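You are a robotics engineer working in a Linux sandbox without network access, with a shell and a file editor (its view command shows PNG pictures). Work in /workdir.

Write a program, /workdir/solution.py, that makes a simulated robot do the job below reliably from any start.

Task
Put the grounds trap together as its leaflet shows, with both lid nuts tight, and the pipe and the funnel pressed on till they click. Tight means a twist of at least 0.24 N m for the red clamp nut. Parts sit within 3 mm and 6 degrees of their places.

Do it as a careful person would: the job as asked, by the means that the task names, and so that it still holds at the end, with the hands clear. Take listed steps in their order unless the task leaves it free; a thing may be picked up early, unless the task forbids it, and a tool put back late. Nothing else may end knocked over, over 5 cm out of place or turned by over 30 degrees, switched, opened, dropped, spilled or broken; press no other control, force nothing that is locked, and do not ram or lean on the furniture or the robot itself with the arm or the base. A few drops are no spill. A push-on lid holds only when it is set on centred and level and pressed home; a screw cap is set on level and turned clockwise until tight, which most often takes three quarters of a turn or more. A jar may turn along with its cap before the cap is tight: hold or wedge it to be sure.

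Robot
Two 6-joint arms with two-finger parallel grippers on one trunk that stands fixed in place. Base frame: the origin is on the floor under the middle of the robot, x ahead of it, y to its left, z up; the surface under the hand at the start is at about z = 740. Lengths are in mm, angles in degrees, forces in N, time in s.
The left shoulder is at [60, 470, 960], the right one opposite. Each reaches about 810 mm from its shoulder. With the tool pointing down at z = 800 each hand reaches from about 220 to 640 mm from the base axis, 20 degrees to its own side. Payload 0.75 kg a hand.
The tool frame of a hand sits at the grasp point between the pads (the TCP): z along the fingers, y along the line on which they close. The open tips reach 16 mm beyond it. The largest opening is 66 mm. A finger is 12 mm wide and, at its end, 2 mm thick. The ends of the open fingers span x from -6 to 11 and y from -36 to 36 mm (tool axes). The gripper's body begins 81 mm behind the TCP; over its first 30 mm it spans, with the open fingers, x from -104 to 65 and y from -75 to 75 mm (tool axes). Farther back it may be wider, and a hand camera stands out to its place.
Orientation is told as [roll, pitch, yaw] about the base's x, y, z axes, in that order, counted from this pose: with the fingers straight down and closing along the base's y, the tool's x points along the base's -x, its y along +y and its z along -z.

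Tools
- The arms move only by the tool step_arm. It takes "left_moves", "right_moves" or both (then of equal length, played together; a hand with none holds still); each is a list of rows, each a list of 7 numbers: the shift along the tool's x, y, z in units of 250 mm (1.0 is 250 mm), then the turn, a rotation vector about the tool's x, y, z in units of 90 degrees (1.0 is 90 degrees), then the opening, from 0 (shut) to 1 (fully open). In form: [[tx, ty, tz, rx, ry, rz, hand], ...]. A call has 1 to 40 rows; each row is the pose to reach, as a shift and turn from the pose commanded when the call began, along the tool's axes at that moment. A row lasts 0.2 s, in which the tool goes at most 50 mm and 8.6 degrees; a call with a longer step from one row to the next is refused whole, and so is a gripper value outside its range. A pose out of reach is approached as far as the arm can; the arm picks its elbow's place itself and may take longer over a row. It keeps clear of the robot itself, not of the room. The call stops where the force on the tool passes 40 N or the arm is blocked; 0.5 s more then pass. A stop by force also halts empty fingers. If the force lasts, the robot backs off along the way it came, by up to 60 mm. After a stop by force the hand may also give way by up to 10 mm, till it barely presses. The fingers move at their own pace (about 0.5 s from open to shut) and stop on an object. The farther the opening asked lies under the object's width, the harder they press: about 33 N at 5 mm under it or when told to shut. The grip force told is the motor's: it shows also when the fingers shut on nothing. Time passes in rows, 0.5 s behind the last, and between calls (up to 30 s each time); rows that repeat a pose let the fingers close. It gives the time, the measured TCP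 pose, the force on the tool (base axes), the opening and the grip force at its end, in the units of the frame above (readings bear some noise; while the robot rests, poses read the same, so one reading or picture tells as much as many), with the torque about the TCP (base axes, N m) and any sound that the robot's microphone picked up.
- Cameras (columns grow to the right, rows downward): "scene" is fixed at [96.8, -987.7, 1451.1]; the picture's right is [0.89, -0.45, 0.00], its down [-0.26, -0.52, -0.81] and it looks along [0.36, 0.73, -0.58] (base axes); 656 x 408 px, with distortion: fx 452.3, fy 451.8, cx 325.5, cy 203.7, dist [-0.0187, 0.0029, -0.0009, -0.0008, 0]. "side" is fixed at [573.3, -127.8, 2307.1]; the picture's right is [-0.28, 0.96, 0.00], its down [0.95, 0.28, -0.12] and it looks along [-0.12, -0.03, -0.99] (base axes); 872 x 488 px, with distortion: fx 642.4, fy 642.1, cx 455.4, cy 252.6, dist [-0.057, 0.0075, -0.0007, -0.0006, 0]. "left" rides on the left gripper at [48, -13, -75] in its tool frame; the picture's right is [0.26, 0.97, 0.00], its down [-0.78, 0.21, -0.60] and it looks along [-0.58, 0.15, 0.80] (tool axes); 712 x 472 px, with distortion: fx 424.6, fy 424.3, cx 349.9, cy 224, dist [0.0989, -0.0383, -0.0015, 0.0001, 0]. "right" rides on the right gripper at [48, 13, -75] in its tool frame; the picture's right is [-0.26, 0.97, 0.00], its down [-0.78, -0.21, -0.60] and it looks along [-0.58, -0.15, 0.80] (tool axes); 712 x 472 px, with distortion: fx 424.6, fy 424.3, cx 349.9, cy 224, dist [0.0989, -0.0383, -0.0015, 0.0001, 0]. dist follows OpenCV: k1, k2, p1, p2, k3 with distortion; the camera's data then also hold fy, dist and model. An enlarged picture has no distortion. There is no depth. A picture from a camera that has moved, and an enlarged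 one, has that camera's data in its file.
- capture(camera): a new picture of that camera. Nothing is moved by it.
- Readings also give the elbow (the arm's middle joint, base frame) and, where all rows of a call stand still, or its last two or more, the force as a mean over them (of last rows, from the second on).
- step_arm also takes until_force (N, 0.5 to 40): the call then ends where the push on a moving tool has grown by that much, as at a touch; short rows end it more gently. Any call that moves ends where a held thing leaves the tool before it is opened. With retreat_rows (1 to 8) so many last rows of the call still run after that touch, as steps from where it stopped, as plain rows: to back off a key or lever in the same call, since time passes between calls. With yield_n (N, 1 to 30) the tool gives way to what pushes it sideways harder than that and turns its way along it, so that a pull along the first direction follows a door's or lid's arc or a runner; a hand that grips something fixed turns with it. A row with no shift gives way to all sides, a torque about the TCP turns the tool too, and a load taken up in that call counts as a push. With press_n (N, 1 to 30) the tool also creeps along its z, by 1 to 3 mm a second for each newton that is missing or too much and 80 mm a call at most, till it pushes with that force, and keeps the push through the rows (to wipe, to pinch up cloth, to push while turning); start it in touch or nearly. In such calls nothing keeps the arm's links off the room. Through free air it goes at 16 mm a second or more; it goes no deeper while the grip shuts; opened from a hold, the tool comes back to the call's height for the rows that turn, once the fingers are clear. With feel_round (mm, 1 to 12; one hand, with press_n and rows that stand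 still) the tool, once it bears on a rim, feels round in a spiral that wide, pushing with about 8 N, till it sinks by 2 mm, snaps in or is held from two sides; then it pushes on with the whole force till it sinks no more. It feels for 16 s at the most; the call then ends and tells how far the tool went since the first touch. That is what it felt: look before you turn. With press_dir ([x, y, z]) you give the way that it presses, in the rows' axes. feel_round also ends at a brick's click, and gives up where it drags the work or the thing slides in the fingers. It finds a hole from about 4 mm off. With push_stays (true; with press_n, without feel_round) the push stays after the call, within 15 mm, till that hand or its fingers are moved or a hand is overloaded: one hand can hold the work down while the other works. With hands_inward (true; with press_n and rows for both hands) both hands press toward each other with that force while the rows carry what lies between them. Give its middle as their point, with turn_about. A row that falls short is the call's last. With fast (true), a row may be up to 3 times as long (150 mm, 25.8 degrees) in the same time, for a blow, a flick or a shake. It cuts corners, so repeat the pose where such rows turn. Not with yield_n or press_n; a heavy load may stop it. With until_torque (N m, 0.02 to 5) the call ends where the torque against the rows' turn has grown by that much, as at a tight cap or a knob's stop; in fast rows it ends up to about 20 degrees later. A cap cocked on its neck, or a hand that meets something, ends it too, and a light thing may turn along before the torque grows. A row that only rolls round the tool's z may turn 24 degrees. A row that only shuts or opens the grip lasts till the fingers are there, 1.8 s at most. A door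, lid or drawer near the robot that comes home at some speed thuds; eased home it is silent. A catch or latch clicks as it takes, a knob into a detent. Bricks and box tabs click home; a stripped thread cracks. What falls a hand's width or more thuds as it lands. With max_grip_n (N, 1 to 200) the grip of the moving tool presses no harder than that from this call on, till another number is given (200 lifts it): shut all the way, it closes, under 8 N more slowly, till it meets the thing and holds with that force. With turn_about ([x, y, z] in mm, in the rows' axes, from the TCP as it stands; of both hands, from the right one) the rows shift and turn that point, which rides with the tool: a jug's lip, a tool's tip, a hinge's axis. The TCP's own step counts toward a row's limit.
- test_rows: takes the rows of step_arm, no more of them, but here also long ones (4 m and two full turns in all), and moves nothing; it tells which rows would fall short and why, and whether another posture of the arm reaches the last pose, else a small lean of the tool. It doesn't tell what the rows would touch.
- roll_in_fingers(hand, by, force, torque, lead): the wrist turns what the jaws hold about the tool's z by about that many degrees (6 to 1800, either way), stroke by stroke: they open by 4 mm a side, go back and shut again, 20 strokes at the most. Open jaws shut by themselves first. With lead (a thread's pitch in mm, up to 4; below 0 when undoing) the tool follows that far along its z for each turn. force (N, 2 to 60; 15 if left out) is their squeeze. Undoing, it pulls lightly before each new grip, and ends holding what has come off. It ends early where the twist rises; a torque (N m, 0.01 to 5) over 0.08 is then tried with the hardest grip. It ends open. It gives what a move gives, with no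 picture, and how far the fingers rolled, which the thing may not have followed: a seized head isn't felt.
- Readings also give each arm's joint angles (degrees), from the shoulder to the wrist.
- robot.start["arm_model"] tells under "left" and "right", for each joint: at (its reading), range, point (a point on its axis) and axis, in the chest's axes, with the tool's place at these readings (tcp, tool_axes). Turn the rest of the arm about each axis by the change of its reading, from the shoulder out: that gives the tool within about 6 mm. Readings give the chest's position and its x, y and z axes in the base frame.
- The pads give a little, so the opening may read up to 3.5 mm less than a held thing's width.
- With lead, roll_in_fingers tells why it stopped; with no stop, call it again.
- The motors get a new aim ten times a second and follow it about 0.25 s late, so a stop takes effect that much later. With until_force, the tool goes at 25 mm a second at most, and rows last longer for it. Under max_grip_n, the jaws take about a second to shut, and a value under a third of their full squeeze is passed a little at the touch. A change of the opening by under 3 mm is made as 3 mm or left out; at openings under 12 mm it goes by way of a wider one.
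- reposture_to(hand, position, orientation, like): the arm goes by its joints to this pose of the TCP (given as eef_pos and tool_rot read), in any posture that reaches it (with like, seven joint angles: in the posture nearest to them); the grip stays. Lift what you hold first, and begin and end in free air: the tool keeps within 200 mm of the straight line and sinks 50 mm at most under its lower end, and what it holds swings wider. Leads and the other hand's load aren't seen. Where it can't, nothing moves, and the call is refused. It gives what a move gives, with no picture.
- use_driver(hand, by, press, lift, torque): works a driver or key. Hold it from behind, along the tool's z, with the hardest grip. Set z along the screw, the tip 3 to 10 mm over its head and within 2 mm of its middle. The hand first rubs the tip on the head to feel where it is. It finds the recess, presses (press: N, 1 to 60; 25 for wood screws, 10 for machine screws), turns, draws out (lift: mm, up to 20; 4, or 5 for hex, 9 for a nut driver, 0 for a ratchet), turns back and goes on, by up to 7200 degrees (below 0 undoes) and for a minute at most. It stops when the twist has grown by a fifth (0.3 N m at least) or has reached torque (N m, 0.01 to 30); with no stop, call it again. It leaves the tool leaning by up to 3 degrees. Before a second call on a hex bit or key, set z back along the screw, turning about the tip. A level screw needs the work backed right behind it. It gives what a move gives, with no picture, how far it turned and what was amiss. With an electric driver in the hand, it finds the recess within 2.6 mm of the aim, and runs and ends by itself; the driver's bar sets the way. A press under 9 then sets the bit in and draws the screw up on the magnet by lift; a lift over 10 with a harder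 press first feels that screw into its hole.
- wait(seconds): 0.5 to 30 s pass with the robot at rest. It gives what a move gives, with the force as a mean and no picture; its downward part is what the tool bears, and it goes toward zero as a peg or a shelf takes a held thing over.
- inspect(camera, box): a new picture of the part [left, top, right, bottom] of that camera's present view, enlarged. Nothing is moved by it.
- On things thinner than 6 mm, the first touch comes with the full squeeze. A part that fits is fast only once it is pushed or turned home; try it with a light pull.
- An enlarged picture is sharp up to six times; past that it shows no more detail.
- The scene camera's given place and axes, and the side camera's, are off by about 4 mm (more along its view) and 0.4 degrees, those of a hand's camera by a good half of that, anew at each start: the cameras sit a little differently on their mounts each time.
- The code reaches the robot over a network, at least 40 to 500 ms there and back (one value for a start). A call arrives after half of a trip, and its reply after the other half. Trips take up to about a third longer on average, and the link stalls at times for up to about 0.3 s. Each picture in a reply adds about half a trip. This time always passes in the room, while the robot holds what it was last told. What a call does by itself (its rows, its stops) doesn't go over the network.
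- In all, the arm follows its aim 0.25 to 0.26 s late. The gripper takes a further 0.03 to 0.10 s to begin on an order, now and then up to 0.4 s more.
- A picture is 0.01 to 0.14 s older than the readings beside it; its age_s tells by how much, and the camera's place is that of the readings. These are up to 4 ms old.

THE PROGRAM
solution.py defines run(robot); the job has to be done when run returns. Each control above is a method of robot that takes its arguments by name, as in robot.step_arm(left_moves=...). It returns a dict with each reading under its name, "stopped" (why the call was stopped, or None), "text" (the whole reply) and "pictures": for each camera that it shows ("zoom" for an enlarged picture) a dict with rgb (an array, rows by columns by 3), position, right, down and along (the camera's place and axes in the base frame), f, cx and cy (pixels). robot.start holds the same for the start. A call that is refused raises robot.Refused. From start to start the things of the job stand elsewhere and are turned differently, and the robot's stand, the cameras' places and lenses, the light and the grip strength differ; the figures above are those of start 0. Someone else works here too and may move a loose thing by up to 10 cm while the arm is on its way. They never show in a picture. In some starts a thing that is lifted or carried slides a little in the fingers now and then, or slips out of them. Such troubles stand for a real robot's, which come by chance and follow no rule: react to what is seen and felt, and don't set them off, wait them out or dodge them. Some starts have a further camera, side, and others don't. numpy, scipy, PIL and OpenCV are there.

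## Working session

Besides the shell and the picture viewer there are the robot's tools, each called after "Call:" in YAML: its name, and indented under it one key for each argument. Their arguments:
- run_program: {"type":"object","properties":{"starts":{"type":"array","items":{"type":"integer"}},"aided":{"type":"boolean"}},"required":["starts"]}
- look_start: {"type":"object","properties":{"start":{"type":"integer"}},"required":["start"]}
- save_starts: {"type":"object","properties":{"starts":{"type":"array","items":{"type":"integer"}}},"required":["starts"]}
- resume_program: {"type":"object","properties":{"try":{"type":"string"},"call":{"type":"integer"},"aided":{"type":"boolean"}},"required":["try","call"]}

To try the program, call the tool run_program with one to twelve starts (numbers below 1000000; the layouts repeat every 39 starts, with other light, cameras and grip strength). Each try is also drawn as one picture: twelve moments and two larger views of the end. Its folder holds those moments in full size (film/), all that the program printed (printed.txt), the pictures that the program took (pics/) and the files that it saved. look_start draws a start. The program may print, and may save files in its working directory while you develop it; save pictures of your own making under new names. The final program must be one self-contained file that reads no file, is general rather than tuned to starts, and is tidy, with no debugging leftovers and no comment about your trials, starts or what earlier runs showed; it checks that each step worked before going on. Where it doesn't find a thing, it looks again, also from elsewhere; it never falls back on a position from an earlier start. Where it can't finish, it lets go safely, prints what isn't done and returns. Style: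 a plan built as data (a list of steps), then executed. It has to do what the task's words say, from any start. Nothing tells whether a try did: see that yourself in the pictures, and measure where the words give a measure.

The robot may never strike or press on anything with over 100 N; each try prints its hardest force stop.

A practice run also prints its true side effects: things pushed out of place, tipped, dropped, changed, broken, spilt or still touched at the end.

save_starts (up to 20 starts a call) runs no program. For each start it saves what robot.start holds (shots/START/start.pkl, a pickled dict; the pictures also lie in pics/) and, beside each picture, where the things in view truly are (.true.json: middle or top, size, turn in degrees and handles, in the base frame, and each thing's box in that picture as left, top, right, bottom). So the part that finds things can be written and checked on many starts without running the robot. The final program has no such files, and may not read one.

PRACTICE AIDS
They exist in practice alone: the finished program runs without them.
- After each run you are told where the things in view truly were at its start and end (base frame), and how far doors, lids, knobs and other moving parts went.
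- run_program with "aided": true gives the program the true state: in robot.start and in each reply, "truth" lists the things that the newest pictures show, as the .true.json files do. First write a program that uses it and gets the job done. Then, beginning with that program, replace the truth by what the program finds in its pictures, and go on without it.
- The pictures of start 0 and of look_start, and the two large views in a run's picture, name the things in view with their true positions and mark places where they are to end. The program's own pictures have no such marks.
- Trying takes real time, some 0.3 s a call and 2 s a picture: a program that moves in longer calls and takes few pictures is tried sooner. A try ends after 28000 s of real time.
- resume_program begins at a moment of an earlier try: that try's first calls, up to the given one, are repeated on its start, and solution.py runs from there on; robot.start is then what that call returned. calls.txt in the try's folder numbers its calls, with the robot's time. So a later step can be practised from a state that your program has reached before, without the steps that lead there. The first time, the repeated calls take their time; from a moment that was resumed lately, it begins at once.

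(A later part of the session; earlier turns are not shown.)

```bash
cd /workdir && ls && wc -l src/*.py
```

```text
dev
old
pics
runs
shots
solution.py
src
start0
v
   102 src/a_geom.py
   118 src/b_shape.py
   143 src/c_parts.py
   207 src/d_vision.py
   220 src/e_belief.py
    71 src/f_kin.py
   352 src/g_arm.py
   378 src/h_cell.py
   173 src/i_find.py
   256 src/j_hand.py
   195 src/k_tank.py
   398 src/m_steps.py
  2613 total
```

```bash
cd /workdir && cat src/m_steps.py
```

```text
# ----------------------------------------------------------------------------------------------
# The steps of the job
# ----------------------------------------------------------------------------------------------

SLIP = np.array([1.5, 0.1, 1.5, 0.2, 2.0, 0.2])  # how far a part may have slid in the fingers
SNUG, TIGHT = 0.15, 0.35  # twists on a nut, N m


def find_tank(cell):
    for arm in cell.arms.values():
        cell.park(arm)
    search(cell, [cell.tank], doubt=30)


def calibrate(cell):
    """Learn each arm's errors by viewing the tank from postures that differ as much as they can."""
    tank = cell.tank
    for arm in cell.arms.values():
        cell.park(arm.other)
        options = cell.vantages(arm, tank.centre(), (300, 370), (45, 60, 75))
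        options = [q for q in options if abs(q[3]) < 60 and arm.tool(q)[2, 3] > TABLE + 200]
        visited, views = [arm.parked], 0
        while views < 3:
            if len(visited) > 7 or not options:
                raise Missing(tank)
            visited.append(max(options, key=lambda q: min(norm((q - at) * (2, 2, 2, 1, 1, 0.5)) for at in visited)))
            cell.travel(arm, visited[-1])
            views += tank in cell.look([arm.name], [tank])


def find_parts(cell):
    search(cell, [part for part in cell.parts.values() if not part.known])


def approach(cell, arm):
    """Carry the part in a hand over its seat; gives the tool's pose for any height of the part above it."""
    part = arm.held
    ways = [seat @ turn for seat in part.seats for turn in part.turns]
    poses = np.array([cell.seat(part, way) for way in ways]) @ inv(part.value)
    costs = tool_costs(cell, arm, part.opening, poses, part.entry + 15, cell.solids())
    if np.isinf(costs.min()):
        raise Trouble(f'the {part.name} cannot be fitted in this grip')
    if 'nut' in part.name:
        costs += np.abs(arm.joints_for(poses)[0][:, 5] + ROLL_RANGE - 25)
    part.way = ways[costs.argmin()]

    def at(height):
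        return shifted(cell.seat(part, part.way), Z * height) @ inv(part.value)
    cell.travel(arm, arm.joints_for(at(max(part.entry, RIM - part.seats[0][2, 3]) + 22))[0])
    return at


def bases(cell):
    """The parts that tell where the seats are."""
    return [cell.tank] + [cell.lid] * cell.lid.fitted


def look_at_seat(cell, part, margin):
    """Look at a part and its seat with both hands' cameras; gives the parts that were found."""
    part.refresh()
    around = np.vstack([part.corners(), part.corners(cell.seat(part, part.way))])
    return cell.look(cell.arms, bases(cell) + [part], np.vstack([around - margin, around + margin]))


def line_up(cell, arm, at, anew):
    """Bring the part in a hand just over its seat, watched by both hands' cameras."""
    part, seated = arm.held, arm.joints_for(at(0))[0]
    sweep = [seated + np.eye(6)[5] * roll for roll in (range(0, 360, 60) if 'nut' in part.name else [0])]
    watch = partial(cell.watch, arm.other, [part, bases(cell)[-1]], sweep)
    arm.move(at(part.entry + 8), step=12)
    watch(anew)
    cell.beliefs.loosen(part, SLIP * (1 + anew))
    cell.beliefs.loosen(cell.tank, NUDGE * (1 + anew))
    looks = 0
    for _ in range(6):
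        part.refresh()
        before, found = at(part.entry), look_at_seat(cell, part, 20)
        seen = part in found and (part.round or arm.other.name in found[part])
        if not seen:
            cell.beliefs.loosen(part, 2.5 * SLIP)
        if not found.keys() & bases(cell):
            cell.beliefs.loosen(cell.tank, 8 * NUDGE)
        if not seen or len(found) == 1:
            watch(True)
            continue
        looks, change = looks + 1, np.abs(apply(before - at(part.entry), part.feet())).max()
        shift, turn = gap(at(part.entry + 5), arm.tool())
        dbg('lined up', 'change %.1f' % change, 'miss', shift, turn, 'doubt', cell.beliefs.doubt(part, bases(cell)[-1], part.T[:3, 3]).round(2).tolist())
        if norm(shift[:2]) > 2.5 or abs(shift[2]) > 2.5 or norm(turn) > 1:
            arm.move(at(part.entry + 5), step=5)
        if looks > 1 and change < 1:
            return
    if not found.keys() & bases(cell):
        raise Missing(cell.tank)
    raise Trouble(f'the {part.name} could not be seen over its seat')


def height_over(arm, at):
    return gap(at(0), arm.tool())[0][2]


def lower(arm, at):
    """Lower the part in a hand till it bears on something; gives its height above its seat."""
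    part = arm.held
    entered = arm.aim(at(part.entry - 1), part.feet())
    first = list(arm.q + np.outer(np.arange(1, 7) / 4, entered - arm.q))
    dbg('aimed', np.r_[gap(at(part.entry - 1), arm.tool(entered))])
    for height, step in ((part.entry - 16, 1.5), (7, 5)) if part.entry > 30 else ():
        if arm.feel(at(height), step, 10, first) or height_over(arm, at) > height + 4:
            return height_over(arm, at)
        first = []
    if part.name == 'basket':
        arm.move(at(5))
        arm.aim(at(0), part.feet())
    arm.feel(at(-4), 1.3, 8, first)
    return height_over(arm, at)


def settles(cell, arm, at):
    """Lower the part in a hand, feeling round if it bears on a rim; tells whether it has come to its seat."""
    part, arm.sounds = arm.held, ''
    height, slack = lower(arm, at), 6 if part.round else 3.5
    dbg('lowered', part.name, np.r_[gap(at(0), arm.tool())], 'F', arm.force, tru(cell, part))
    if height > slack and part.entry < 30:
        arm.feel_round(10)
        dbg('felt', part.name, np.r_[gap(at(0), arm.tool())], 'F', arm.force, txt(arm), tru(cell, part))
    return height_over(arm, at) < slack


def on_stud(cell, part):
    """Whether the nut in a hand is seen to be over the end of its stud; None if it isn't seen."""
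    cell.beliefs.loosen(part, SLIP)
    if part not in look_at_seat(cell, part, 20):
        return None
    off = gap(cell.seat(part, part.way), part.T)[0]
    dbg('nut seen', off)
    return bool(off[2] < part.entry - 2.3 and norm(off[:2]) < 3)


def catches(cell, arm, at):
    """Set the nut in a hand on its stud and give it a first turn; tells whether it has caught the thread."""
    part = arm.held
    lower(arm, at)
    dbg('lowered', part.name, np.r_[gap(at(0), arm.tool())], 'F', arm.force, tru(cell, part))
    if not on_stud(cell, part):
        arm.feel_round(10)
        dbg('felt', part.name, np.r_[gap(at(0), arm.tool())], 'F', arm.force, txt(arm), tru(cell, part))
        arm.resync()
        if on_stud(cell, part) is False:
            return False
    start, jammed = arm.q[5], arm.roll(ROLL_RANGE, press_n=4, until_torque=SNUG)
    dbg('first turn', '%.0f %.0f' % (start, arm.q[5]), arm.tool()[:3, 3] - at(0)[:3, 3], 'F', arm.force, arm.torque.round(2).tolist(), txt(arm), tru(cell, part))
    if jammed:
        arm.roll(max(start - 20, -ROLL_RANGE))
    return not jammed


def seat_part(cell, part, goes_in):
    """Fetch a part and offer it to its seat till it goes in; gives the arm that still holds it."""
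    arm = holder_of(cell, part) or fetch(cell, part)
    checkpoint(cell, 'holding ' + part.name)
    at = approach(cell, arm)
    for tries in range(5):
        line_up(cell, arm, at, tries > 0)
        if goes_in(cell, arm, at):
            return arm
        arm.ease()
        arm.follow(arm.path_to(shifted(arm.tool(), Z * (part.entry + 18 - height_over(arm, at))), 5), free=False)
        arm.resync()
    raise Trouble(f'the {part.name} does not go into its place')


def expect_seated(cell, part, slack=1.0):
    """Believe a part to be in its seat, give or take the play that it has there."""
    play, lean = 2.5 if part.name == 'basket' else 1, 1.5 if 'baffle' in part.name else 0.3
    seat = inv(cell.tank.locate()[0]) @ cell.seat(part, part.way)
    part.put(seat, slack * np.array([play, play, 0.5, lean, lean, play / 2]), cell.tank, part.middle)


def seen_in_seat(cell, arm, part):
    """Look for a part at its seat, if need be from elsewhere and with more leeway."""
    arm.grip(OPEN)
    for tries in range(4):
        expect_seated(cell, part, 1 if tries < 2 else 5)
        if tries:
            cell.watch((arm, arm.other)[tries % 2], [part], anew=True)
        if part in look_at_seat(cell, part, 40):
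            return True
    return False


def confirm(cell, arm, part):
    """Make sure by eye that a part sits in its place."""
    if not seen_in_seat(cell, arm, part):
        raise Missing(part, 'is not in its place')
    seat = cell.seat(part, part.way)
    off, turn = part.centre() - apply(seat, part.middle), gap(seat, part.T)[1]
    dbg('confirm', part.name, inv(seat)[:3, :3] @ off, turn, tru(cell, part))
    if norm(off[:2]) > (2.2 if part.name == 'basket' else 4) or off[2] > 2.2 or norm(turn[:2] if part.round else turn) > 4:
        raise Trouble(f'the {part.name} sits {norm(off):.1f} mm off its place')
    part.fitted = True


def set_in(cell, part):
    """Set a part into its place, where its own weight holds it."""
    arm = seat_part(cell, part, settles)
    release(arm)
    expect_seated(cell, part)
    draw_back(arm)
    confirm(cell, arm, part)


def press_with_tips(arm, part):
    """Set both fingertips into the mouth of a part and push it down."""
    draw_back(arm, 45)
    arm.grip(part.width - 17)
    part.refresh()
    above = arm.tool()
    mouth = part.centre() + Z * part.middle[2]
    goal = pose(mouth, above[:3, :3]) @ pose((-9, 0, -15))
    arm.move(shifted(goal, Z * 5), tolerance=1)
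    arm.feel(shifted(goal, -Z * 16), 1.5, 7)
    dbg('tips', np.r_[gap(goal, arm.tool())], arm.force, arm.opening)
    snapped = arm.push(32, 12)
    dbg('pushed', snapped, np.r_[gap(goal, arm.tool())], arm.force, arm.opening)
    arm.grip(part.width - 24)
    return snapped


def press_on(cell, part):
    """Press a part onto its spigot till it snaps; the pipe is turned end for end if it doesn't."""
    arm = seat_part(cell, part, settles)
    snapped = arm.push(22, 10)
    dbg('pushed in grip', snapped, tru(cell, part))
    release(arm)
    expect_seated(cell, part)
    snapped = snapped or press_with_tips(arm, part)
    draw_back(arm)
    dbg('pressed', snapped, tru(cell, part))
    if not snapped:
        if part.name == 'standpipe':
            part.seats = [pose((SPIGOT_X, 0, SPIGOT_FOOT)) @ part.stands[int(part.way[2, 2] > 0)]]
        raise Trouble(f'the {part.name} did not click')
    part.fitted = True


def straddle(cell, arm, part, across=0.0):
    """Set the open fingers round a nut on its stud, so far across the pads, with the wrist rolled all the way back."""
    q = arm.joints_for(cell.seat(part, part.way) @ part.grips[0] @ pose(-2 * Z))[0]
    q[5], arm.asked = -ROLL_RANGE, part.opening
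    goal = arm.tool(q) @ pose(-X * across)
    if not arm.in_step:
        arm.grip(part.opening)
        arm.resync()
    if norm(gap(goal, arm.tool())[0]) > 20:
        cell.park(arm.other)
        cell.travel(arm, arm.joints_for(backed(goal, STANDOFF))[0])
        arm.move(backed(goal, 30), tolerance=2.5)
    arm.roll(-ROLL_RANGE, max_grip_n=200)
    shift, turn = gap(goal, arm.tool())
    if norm(shift * (1, 1, 0.7)) > 2.2 or norm(turn[:2]) > 1.5:
        arm.move(goal, step=8, tolerance=1.2)
    dbg('straddle', shift, turn, np.r_[gap(goal, arm.tool())])


def wind(cell, arm, part):
    """Run a nut down its stud in a light grip, then tighten it slowly in a firm one; tells whether it got tight."""
    snug = False
    for _ in range(14):
        straddle(cell, arm, part, 2 * snug)
        arm.asked = 0
        if snug:
            stopped = arm.roll(arm.q[5] + 45, 1.2, max_grip_n=200, until_torque=TIGHT)
        else:
            stopped = arm.roll(ROLL_RANGE, max_grip_n=9, until_torque=SNUG)
        dbg('stroke', 't%.0f' % arm.reply['time'], '%.0f' % arm.q[5], arm.opening, 'F', arm.force, arm.torque.round(2).tolist(), txt(arm), tru(cell, part))
        if arm.opening < part.width - 7:
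            raise Missing(part, 'is not on its stud')
        twisted = 'torque' in str(stopped)
        if snug and twisted:
            return True
        snug = twisted
    return False


def screw_on(cell, part):
    if part.holder is cell.tank:
        arm = list(cell.arms.values())[seat_costs(cell, part).min(1).argmin()]
    else:
        pair_nuts(cell, cell.tank.T)
        arm = seat_part(cell, part, catches)
        release(arm)
        expect_seated(cell, part)
        checkpoint(cell, 'nut on stud')
    tight = wind(cell, arm, part)
    arm.grip(part.opening)
    draw_back(arm)
    if not tight:
        raise Trouble(f'the {part.name} does not come tight')
    confirm(cell, arm, part)


def withdraw(cell):
    for arm in cell.arms.values():
        cell.park(arm)


PLAN = [
    ('find the tank', find_tank, None),
    ('calibrate the arms', calibrate, None),
    ('find the parts', find_parts, None),
    ('bring the tank within reach', bring_tank, None),
    ('press the standpipe on', press_on, 'standpipe'),
    ('slide the white baffle in', set_in, 'white baffle'),
    ('slide the orange baffle in', set_in, 'orange baffle'),
    ('set the basket in', set_in, 'basket'),
    ('put the lid on', set_in, 'lid'),
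    ('tighten the first nut', screw_on, 'first nut'),
    ('tighten the second nut', screw_on, 'second nut'),
    ('press the funnel on', press_on, 'funnel'),
    ('take the hands away', withdraw, None),
]


def free_hands(cell):
    """Take the empty hands out of whatever they are in."""
    for arm in cell.arms.values():
        if not arm.held:
            if arm.asked == 0:
                arm.grip(arm.opening + 16)
            if cell.hand_clearance(arm, arm.tool(), OPEN, cell.solids()) < 10:
                draw_back(arm)
        arm.resync()


def put_back(cell):
    for arm in cell.arms.values():
        if arm.held:
            put_down(cell, arm, arm.held.taken_from)


def find_again(cell, part):
    """Find a part that has gone missing: in its seat if it was last over the tank, else on the bench."""
    tank, last = cell.tank, part.centre()
    arm = min(cell.arms.values(), key=lambda arm: norm(arm.tool()[:3, 3] - last))
    if part is tank or room_for_tank(tank.T[None], last[None]) > 0 or not seen_in_seat(cell, arm, part):
        search(cell, [part], np.r_[last[:2], TABLE], 30 if cell.bench is None else 8)


def recover(cell, trouble, tries):
    """Prepare for another try; if troubles go on, put down what is held and look the bench over."""
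    free_hands(cell)
    if isinstance(trouble, Missing):
        find_again(cell, trouble.part)
    if cell.bench is not None:
        if tries == 3:
            put_back(cell)
            search(cell, loose_parts(cell))
        find_parts(cell)
        if np.isinf(job_costs(cell, cell.tank.T[None])[0]) or (tries > 1 and hemmed_parts(cell)):
            put_back(cell)
            bring_tank(cell)


def carry_out(cell, step, part):
    """Do one step, trying again after troubles; tells whether it got done."""
    trouble = None
    for tries in range(6):
        cell.whim = 3 * tries
        try:
            if trouble:
                recover(cell, trouble, tries)
            step(cell, *[cell.parts[part]] if part else [])
            return True
        except TROUBLES as problem:
            trouble = problem
            print(problem)
            dbg('TROUBLE', repr(problem), '' if isinstance(problem, Trouble) else _tb.format_exc())
    return False


def let_go(cell):
    """Put down what is held, and take the hands away, as far as that can be done."""
    for action in (free_hands, put_back, free_hands, withdraw):
        with contextlib.suppress(*TROUBLES):
            action(cell)


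def run(robot):
    cell = Cell(robot)
    for index, (_, step, part) in enumerate(PLAN):
        if not carry_out(cell, step, part):
            let_go(cell)
            print('Not done:', '; '.join(title for title, _, _ in PLAN[index:]))
            return
    print('The grounds trap is put together.')
```

```bash
cd /workdir && cat src/h_cell.py
```

```text
# ----------------------------------------------------------------------------------------------
# The cell: the parts and where they go, what is in the way, and looking
# ----------------------------------------------------------------------------------------------

FAR = 40.0
BENCH = (-290.0, -800.0), (412.0, 272.0)  # the free part of the bench, seen from the white baffle in its rack


def spins(count):
    return [flat(0, 0, 0, 360 * k / count) for k in range(count)]


def grips_at(height, leans, across=(0,), back=0):
    """Tool poses so far back from a point on a part's axis, leaning about the line of closing, which is turned from y."""
    return [pose(Z * height, rot(Z * yaw) @ rot(Y * lean) @ DOWN) @ pose(-Z * back) for yaw in across for lean in leans]


class Part(Body):
    """A part of the kit.

    seats: its poses in the tank's frame once fitted; entry: how far above that it begins to engage.
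    grips: tool poses in its own frame; width: its size between the fingers; turns: the turns that leave it the same.
    stands: the ways it can rest on the table; tint: how much redder and yellower than the table it is, if at all.
    drags: tool poses by which it can be dragged, though not lifted, and the opening for them.
    """

    def __init__(self, beliefs, name, shape, seat=(0, 0, 0), top=0.0, grips=(), turns=1, width=0.0, tint=None):
        super().__init__(beliefs, shape)
        self.name, self.seats, self.entry, self.tint = name, [pose(seat)], top - seat[2], tint
        self.grips, self.turns, self.stands = np.array(grips), np.array(spins(turns)), [pose()]
        self.width, self.opening, self.round = width, min(width + 16, OPEN), turns > 2
        self.low, self.high = shape.bounds()
        self.middle = np.array([0, 0, self.high[2] / 2])
        self.points = thinned(np.vstack([shape.marks[:, :3], self.middle]), 8 + norm(self.high) / 12)
        self.known, self.fitted, self.sure, self.rooms = False, False, 0.52, {}
        self.way, self.taken_from, self.drags, self.drag_opening = self.seats[0], None, [], 24

    def rest(self, T, doubt, turn=None):
        """Believe the part to lie at T, give or take so many mm and degrees."""
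        lean = 2 if 'baffle' in self.name else 0.2
        self.put(T, [doubt, doubt, 0.3, lean, lean, doubt / 2 if turn is None else turn], pivot=self.middle)
        self.known = True

    def centre(self):
        return apply(self.T, self.middle)

    def corners(self, T=None):
        return apply(self.T if T is None else T, corners_of(self.low, self.high))

    def feet(self):
        """Points of its lower end in the axes of the tool that holds it; of a round part, the middle alone."""
        if self.round:
            return apply(self.value, [Z * self.high[2] * (self.way[2, 2] < 0)])
        if self.name == 'lid':
            return apply(self.value, [-X * STUD_X, X * STUD_X])
        return apply(self.value, corners_of(self.low, self.high)[::2])

    def layings(self, step):
        """The different poses in which it can rest at the origin, about step degrees apart."""
        poses = []
        for stand in self.stands:
            period = 360 / len(self.turns) if abs(stand[2, 2]) > 0.99 else 360
            poses += [flat(0, 0, 0, yaw) @ stand for yaw in np.arange(0, period, step)]
        return poses


class Ghost:
    """A shape at some pose: a fixture, or a part where it might be."""

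    def __init__(self, shape, T):
        self.shape, self.T = shape, T
        self.low, self.high = shape.bounds()

    def refresh(self):
        pass


def fixture(T, xs, ys, zs):
    shape = Shape()
    shape.box(xs, ys, zs)
    return Ghost(shape, T)


def platform_shape():
    """The robot's platform, which overhangs the bench, with the bases of both arms."""
    shape = Shape()
    shape.box((-300, 176), (-620, 620), (785, 836))
    for side in (-1, 1):
        shape.box((-40, 160), (side * 390, side * 550), (836, 990))
    return shape


def kit(beliefs):
    leans, flip = (0, -10, 10, -20, 20, -30, 30), pose(Z * 70, rot(X * 180))
    pipe_grips = grips_at(56, leans[:3]) + grips_at(42, (-45, 45)) + grips_at(44, (-65, 65, -85, 85), back=6)
    nut_grips = grips_at(10, (0,), back=7.5) + grips_at(10, (-12, 12, -25, 25, -38, 38), back=9)
    pipe = Part(beliefs, 'standpipe', pipe_shape(), (SPIGOT_X, 0, SPIGOT_FOOT), SPIGOT_TOP,
                pipe_grips + [flip @ grip for grip in pipe_grips], 48, 39)
    pipe.seats.append(pipe.seats[0] @ flip)
    pipe.sure = 0.45
    pipe.stands += [flip, pose((-35, 0, 19.5), rot(Y * 90))]
    lid = Part(beliefs, 'lid', lid_shape(), (0, 0, LID_SEAT), STUD_TOP, grips_at(29, leans, (0, 180)), 1, 13)
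    lid.drags, lid.drag_opening = pose(X * INLET_X) @ np.array(grips_at(18.5, (40, 44, 48, 52), range(0, 360, 5))), 44
    basket = Part(beliefs, 'basket', basket_shape(), (BASKET_X, 0, LEDGE), RIM, grips_at(71, leans), 2, 12, (-0.17, 0))
    basket.drags = [turn @ pose(place) @ grip for turn in basket.turns
                    for place, yaw in (((0, 75.5, 0), 0), ((50.5, 40, 0), 90), ((50.5, -40, 0), 90))
                    for grip in grips_at(73, (35, 50), (yaw, yaw + 180))]
    parts = [Part(beliefs, 'tank', tank_shape()), lid, basket]
    for name, tint in (('orange baffle', (0.19, 0.35)), ('white baffle', None)):
        parts.append(Part(beliefs, name, baffle_shape(tint is None), (SLOT_X[name], 0, FLOOR), RIM,
                          grips_at(109, (*leans, -40, 40), (90,)), 2, 12, tint))
        parts[-1].stands = [pose(Z * RACK_FLOOR)]
    parts.append(Part(beliefs, 'funnel', funnel_shape(), (INLET_X, 0, LID_TOP), LID_SEAT + INLET_TOP,
                      grips_at(48, leans[:5]), 24, 56, (-0.17, -0.35)))
    for name, x in (('first nut', -STUD_X), ('second nut', STUD_X)):
        parts.append(Part(beliefs, name, nut_shape(), (x, 0, LID_TOP), STUD_TOP, nut_grips, 24, 33, (0.27, 0.16)))
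        parts[-1].sure = 0.42
    return {part.name: part for part in parts + [pipe]}


def paced(path, poses, room, stride, turn):
    """A path's joint angles a row apart, with at most so many mm and degrees to a row; slower in little room."""
    steps = np.linalg.norm([gap(a, b) for a, b in zip(poses, poses[1:])], axis=2) if len(path) > 1 else np.zeros((0, 2))
    rows = np.maximum((steps / (stride, turn)).max(1), np.abs(np.diff(path, axis=0)).max(1) / turn)
    times = np.r_[0, np.cumsum(rows * np.where(room[1:] < FAR, 1.7, 1))]
    count = int(times[-1]) + 3
    speeds = np.minimum(np.minimum(np.arange(count), np.arange(count)[::-1]) * 0.35 + 0.35, 1)
    return list(np.array([np.interp(np.cumsum(speeds) / speeds.sum() * times[-1], times, joint) for joint in path.T]).T)


class Cell:
    """The robot, the parts and the fixtures, as far as they are known; whim is how much chance sways a choice of grip."""

    def __init__(self, robot):
        self.robot, self.beliefs = robot, Beliefs()
        self.arms = {name: Arm(robot, name, self.beliefs) for name in ('left', 'right')}
        for arm, other in itertools.permutations(self.arms.values()):
            arm.other = other
        self.parts = kit(self.beliefs)
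        self.tank, self.lid, self.bench, self.hemmed = self.parts['tank'], self.parts['lid'], None, []
        self.fixtures, self.dice, self.whim = [Ghost(platform_shape(), pose())], np.random.default_rng(0), 0
        self.cameras, self.lenses = {}, {}
        for name, picture in robot.start['pictures'].items():
            self.lenses[name] = Lens(picture, np.eye(4))
            if name not in self.arms:
                self.cameras[name] = Body(self.beliefs)
                self.cameras[name].put(camera_pose(picture), [4.5] * 3 + [0.4] * 3)

    def known(self):
        parts = [part for part in self.parts.values() if part.known]
        for part in parts:
            part.refresh()
        return parts

    def screens(self):
        """What may hide a part from a camera."""
        return self.known() + self.fixtures[:2]

    def solids(self, *without):
        """What stands in the way, but for parts in a hand."""
        held = [arm.held for arm in self.arms.values()]
        return [body for body in self.known() + self.fixtures if body not in (*without, *held)]

    def trap_at(self, T):
        """The tank with its lid on, at some pose."""
        return [Ghost(part.shape, T @ part.seats[0]) for part in (self.tank, self.lid)]

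    def set_bench(self, T):
        """Place the bench, the rack that is screwed to it, and the room taken by the leaflet's stand."""
        self.bench = T
        self.fixtures[1:] = [fixture(T, (-62, 62), (-25, 81), (0, 32)), fixture(T, (130, 400), (-760, -220), (0, 200)),
                             fixture(T, (190, 400), (-760, -220), (0, 280))]

    def on_bench(self, points, margin=15):
        """Whether points lie over the free part of the bench."""
        local = apply(inv(self.bench), points)[..., :2]
        return ((local > np.add(BENCH[0], margin)) & (local < np.subtract(BENCH[1], margin))).all(-1)

    def seat(self, part, seat):
        """A part's pose once it is fitted."""
        base = self.lid if part.name == 'funnel' and self.lid.fitted else self.tank
        base.refresh()
        return base.T @ inv(base.seats[0]) @ seat

    @staticmethod
    def clearance(points, solids, table=True):
        """For each cloud of points, its distance from the solids and the table, up to FAR."""
        room = np.minimum(points[..., 2] - TABLE + 5, FAR) if table else np.full(points.shape[:-1], FAR)
        for body in solids:
            corners = apply(body.T, corners_of(body.low, body.high))
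            near = points[..., 2] < corners[:, 2].max() + FAR
            for axis in (0, 1):
                near &= np.abs(points[..., axis] - corners[:, axis].mean()) < np.ptp(corners[:, axis]) / 2 + FAR
            if near.any():
                room[near] = np.minimum(room[near], body.shape.distances(apply(inv(body.T), points[near])))
        return room.min(-1)

    def hand_clearance(self, arm, poses, opening, solids, load=None, table=True):
        """The clearance of a hand, and of the part in it, at each of the poses."""
        points = arm.hand_points(opening)
        if load:
            points = np.vstack([points, apply(load.value, load.points)])
        return self.clearance(placed(np.reshape(poses, (-1, 4, 4)), points), solids, table)

    def arm_clearance(self, arm, q, other_q=None):
        """The distance between the two arms, with their loads."""
        sides = []
        for one, at in ((arm, q), (arm.other, arm.other.q if other_q is None else other_q)):
            centres, radii = one.balls(at)
            if one.held:
                load = apply(one.tool(at) @ one.held.value, one.held.points[::2])
                centres, radii = np.vstack([centres, load]), np.r_[radii, np.full(len(load), 15)]
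            sides.append((centres, radii))
        (a, r), (b, s) = sides
        return float((np.linalg.norm(a[:, None] - b, axis=2) - r[:, None] - s).min())

    def raised(self, arm, q, height):
        """Joint angles with the hand raised to a height, and drawn in as far as that needs."""
        T = arm.tool(q)
        if T[2, 3] >= height:
            return q
        inward = unit((arm.links.shoulder - T[:3, 3]) * (1, 1, 0))
        options, spare = arm.joints_for([shifted(T, Z * (height - T[2, 3]) + inward * k) for k in range(0, 160, 10)])
        return options[np.argmax(spare > 0)] if spare.max() > 0 else q

    def crossings(self, arm, start, goal):
        """Stops between two sets of joint angles: none, then ever higher ones, then by way of the parked posture."""
        for height in (0, 860, 900, 940, 980, 1030, 1080):
            stops = [self.raised(arm, q, height) for q in (start, goal)]
            yield stops
        yield [stops[0], *(np.r_[q[0], arm.parked[1:5], q[5]] for q in stops), stops[1]]

    def route(self, arm, goal, detours=0):
        """A clear way for the joints to goal, or None. If all plain ways are tight, sidesteps are tried at both ends."""
        solids, opening, tips = self.solids(), max(arm.opening, arm.asked), np.array([arm.tool(), arm.tool(goal)])
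        ends = self.hand_clearance(arm, tips, opening, solids, arm.held)
        apart = min(self.arm_clearance(arm, arm.q) - 3, 15)

        def survey(stops, least):
            """The share of the room it needs that a way has, and its rows, if that is more than least."""
            path = stops[-1:]
            for a, b in reversed(list(zip(stops, stops[1:]))):
                count = int(np.ceil(max(np.abs(b - a)[:3].sum() / 4.5, np.abs(b - a).sum() / 8)))
                path = list(np.linspace(a, b, count, endpoint=False)) + path
            poses = np.array([arm.tool(q) for q in path])
            fars = np.linalg.norm(poses[:, None, :3, 3] - tips[:, :3, 3], axis=2)
            needed = np.minimum((ends - 0.2 * np.abs(ends) + np.maximum(fars - 50, 0) / 4).min(1), 28)
            room = self.hand_clearance(arm, poses, opening, solids, arm.held)
            share = 1 - ((needed - room) / np.maximum(needed, 3)).max()
            if share > least and all(self.arm_clearance(arm, q) > apart for q in path[1:]):
                return share, paced(np.array(path), poses, room, *(36, 7) if arm.held else (50, 17))
            return None

        best = 0.35, None
        for stops in self.crossings(arm, arm.q, goal):
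            best = survey([arm.q, *stops, goal], best[0]) or best
            if best[0] >= 1:
                break
        dice, sides = self.dice, ([[arm.q]], [[goal]])
        for count in range(detours):
            if best[0] > 0.7:
                break
            branches = sides[count % 2]
            branch = branches[dice.integers(len(branches))]
            step = branch[-1] + dice.normal(0, (6, 6, 6, 10, 10, 8))
            if arm.joints_for(arm.tool(step))[1] > 0 and survey([branch[-1], step], max(best[0], 0.6)):
                branches.append(branch + [step])
                out, back = (side[-1] if side is branches or count % 4 > 1 else side[0] for side in sides)
                stops = list(self.crossings(arm, out[-1], back[-1]))[dice.choice((0, 4, 5, 7))]
                best = survey(out + stops + back[::-1], best[0]) or best
        return best[1]

    def travel(self, arm, goal, room=90):
        """Take an arm to joint angles by a clear way; the other arm makes room if it has to."""
        if goal is not arm.parked and self.arm_clearance(arm, goal) < room:
            self.park(arm.other)
        arm.resync()
        if goal is not arm.parked and room and not self.route(arm, goal):
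            self.park(arm.other)
        path = self.route(arm, goal, 300)
        if path is None:
            raise Trouble(f'no clear way for the {arm.name} arm')
        stopped = arm.follow(path, fast=not arm.held)
        if stopped:
            raise Trouble(f'the {arm.name} arm was stopped: {stopped}')

    def park(self, arm):
        if np.abs(arm.q - arm.parked).max() > 5:
            self.travel(arm, arm.parked)

    def locator(self, camera):
        arm = self.arms.get(camera)
        return partial(arm.locate_camera, arm.q) if arm else self.cameras[camera].locate

    def picture(self, camera, around):
        """A new picture, enlarged about some points if that is worth it."""
        lens, share = self.lenses[camera], 1.0
        lens.T, size = self.locator(camera)()[0], np.array([lens.width, lens.height])
        if around is not None:
            pixels = np.clip(lens.project(around), 0, size)
            share = max((np.ptp(pixels, axis=0) / size).max() * 1.1, 1 / 6)
        if share < 0.8:
            corner = np.clip((pixels.min(0) + pixels.max(0) - share * size) / 2, 0, (1 - share) * size)
            box = [int(edge) for edge in (*corner, *(corner + share * size))]
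            picture = self.robot.inspect(camera=camera, box=box)['pictures']['zoom']
        else:
            picture = self.robot.capture(camera=camera)['pictures'][camera]
        if camera in self.arms:
            self.arms[camera].read_picture(picture)
        return picture

    def views(self, cameras, around=None):
        """New views from the cameras, with the robot blanked out."""
        pictures = {camera: self.picture(camera, around) for camera in cameras}
        return [self.blanked(View(picture, self.locator(camera)), camera) for camera, picture in pictures.items()]

    def blanked(self, view, camera):
        for arm in self.arms.values():
            T, J = arm.locate()
            G = self.beliefs.relative(J, view.locate()[1], T[:3, 3])[:3]
            doubt, scale = np.sqrt(np.trace(G @ self.beliefs.P @ G.T)), view.f[0] / norm(T[:3, 3] - view.eye())
            for hull in finger_hulls(arm.opening) + body_hulls(arm.side) * (arm.name != camera):
                view.blank(apply(T, hull), 2 + (doubt + 0.4) * scale)
            if arm.name != camera:
                centres, radii = arm.balls(arm.q)
                for k in (*range(5), *range(6, 11)):
                    corners = np.vstack([np.eye(3), -np.eye(3)]) * radii[k]
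                    view.blank(np.vstack([centres[k] + corners, centres[k + 1] + corners]), doubt * scale)
        return view

    def look(self, cameras, parts, around=None):
        """Correct the beliefs by new pictures; gives the parts that were found, each with the cameras that saw it."""
        views = self.views(cameras, around)
        pairs = self.beliefs.observe(views, parts, self.screens())
        return {part: [camera for camera, view in zip(cameras, views) if (view, part) in pairs] for _, part in pairs}

    def vantages(self, arm, target, distances, elevations):
        """Joint angles at which the arm's camera faces a target, with room all round."""
        poses = []
        for azimuth, elevation, distance in itertools.product(range(0, 360, 15), elevations, distances):
            facing = rot(Z * azimuth) @ rot(X * (-90 - elevation))
            poses.append(pose(target - distance * facing[:, 2], facing @ rot(X * -8)) @ inv(arm.mount))
        options, spare = arm.joints_for(poses)
        poses, options = np.array(poses)[spare > 10], options[spare > 10]
        return options[self.hand_clearance(arm, poses, arm.opening, self.solids()) > 30] if len(poses) else options

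    def sights(self, arm, options, parts):
        """How good a view of all the parts the arm's camera has from each set of joint angles."""
        lens, other, screens, merits = self.lenses[arm.name], arm.other, self.screens(), []
        centres, radii = other.balls(other.q)
        hand = apply(other.tool(), other.hand_points(other.opening)[::3])
        centres, radii = np.vstack([centres[:12], hand]), np.r_[radii[:12], np.full(len(hand), 12)]
        for q in options:
            lens.T, seen = arm.tool(q) @ arm.mount, 1.0
            for part in parts:
                trace, balls = Trace(lens, part, screens), centres - lens.eye()
                rays = unit(apply(part.T, trace.points) - lens.eye())
                hidden = ((balls ** 2).sum(1) - (rays @ balls.T) ** 2 < radii ** 2).any(1)
                seen *= trace.lengths[~hidden].sum() ** (1 / len(parts))
            merits.append(seen / np.sqrt(max(norm(lens.eye() - parts[0].centre()), 300)))
        return np.array(merits)

    def watch(self, arm, parts, keep_from=(), anew=False):
        """Bring an arm's camera to a good view of parts, clear of where the other arm is to go."""
        self.known()
        target, arm.asked = parts[0].centre(), OPEN
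        options = self.vantages(arm, target, (300, 380, 460), (25, 35) if 'nut' in parts[0].name else (30, 45, 60))
        options = [q for q in options if np.abs(q - arm.q).max() > 20] if anew else [arm.q, *options]
        options = [q for q in options if all(self.arm_clearance(arm, q, at) > 30 for at in (None, *keep_from))]
        merits = self.sights(arm, options, parts) * [1 - np.abs(q - arm.q).max() / 800 for q in options]
        for k in np.argsort(merits)[::-1][:8]:
            if options[k] is arm.q:
                return arm.grip(OPEN) if arm.opening < OPEN - 3 else None
            if self.route(arm, options[k]):
                return self.travel(arm, options[k], room=0)
        self.park(arm)
```

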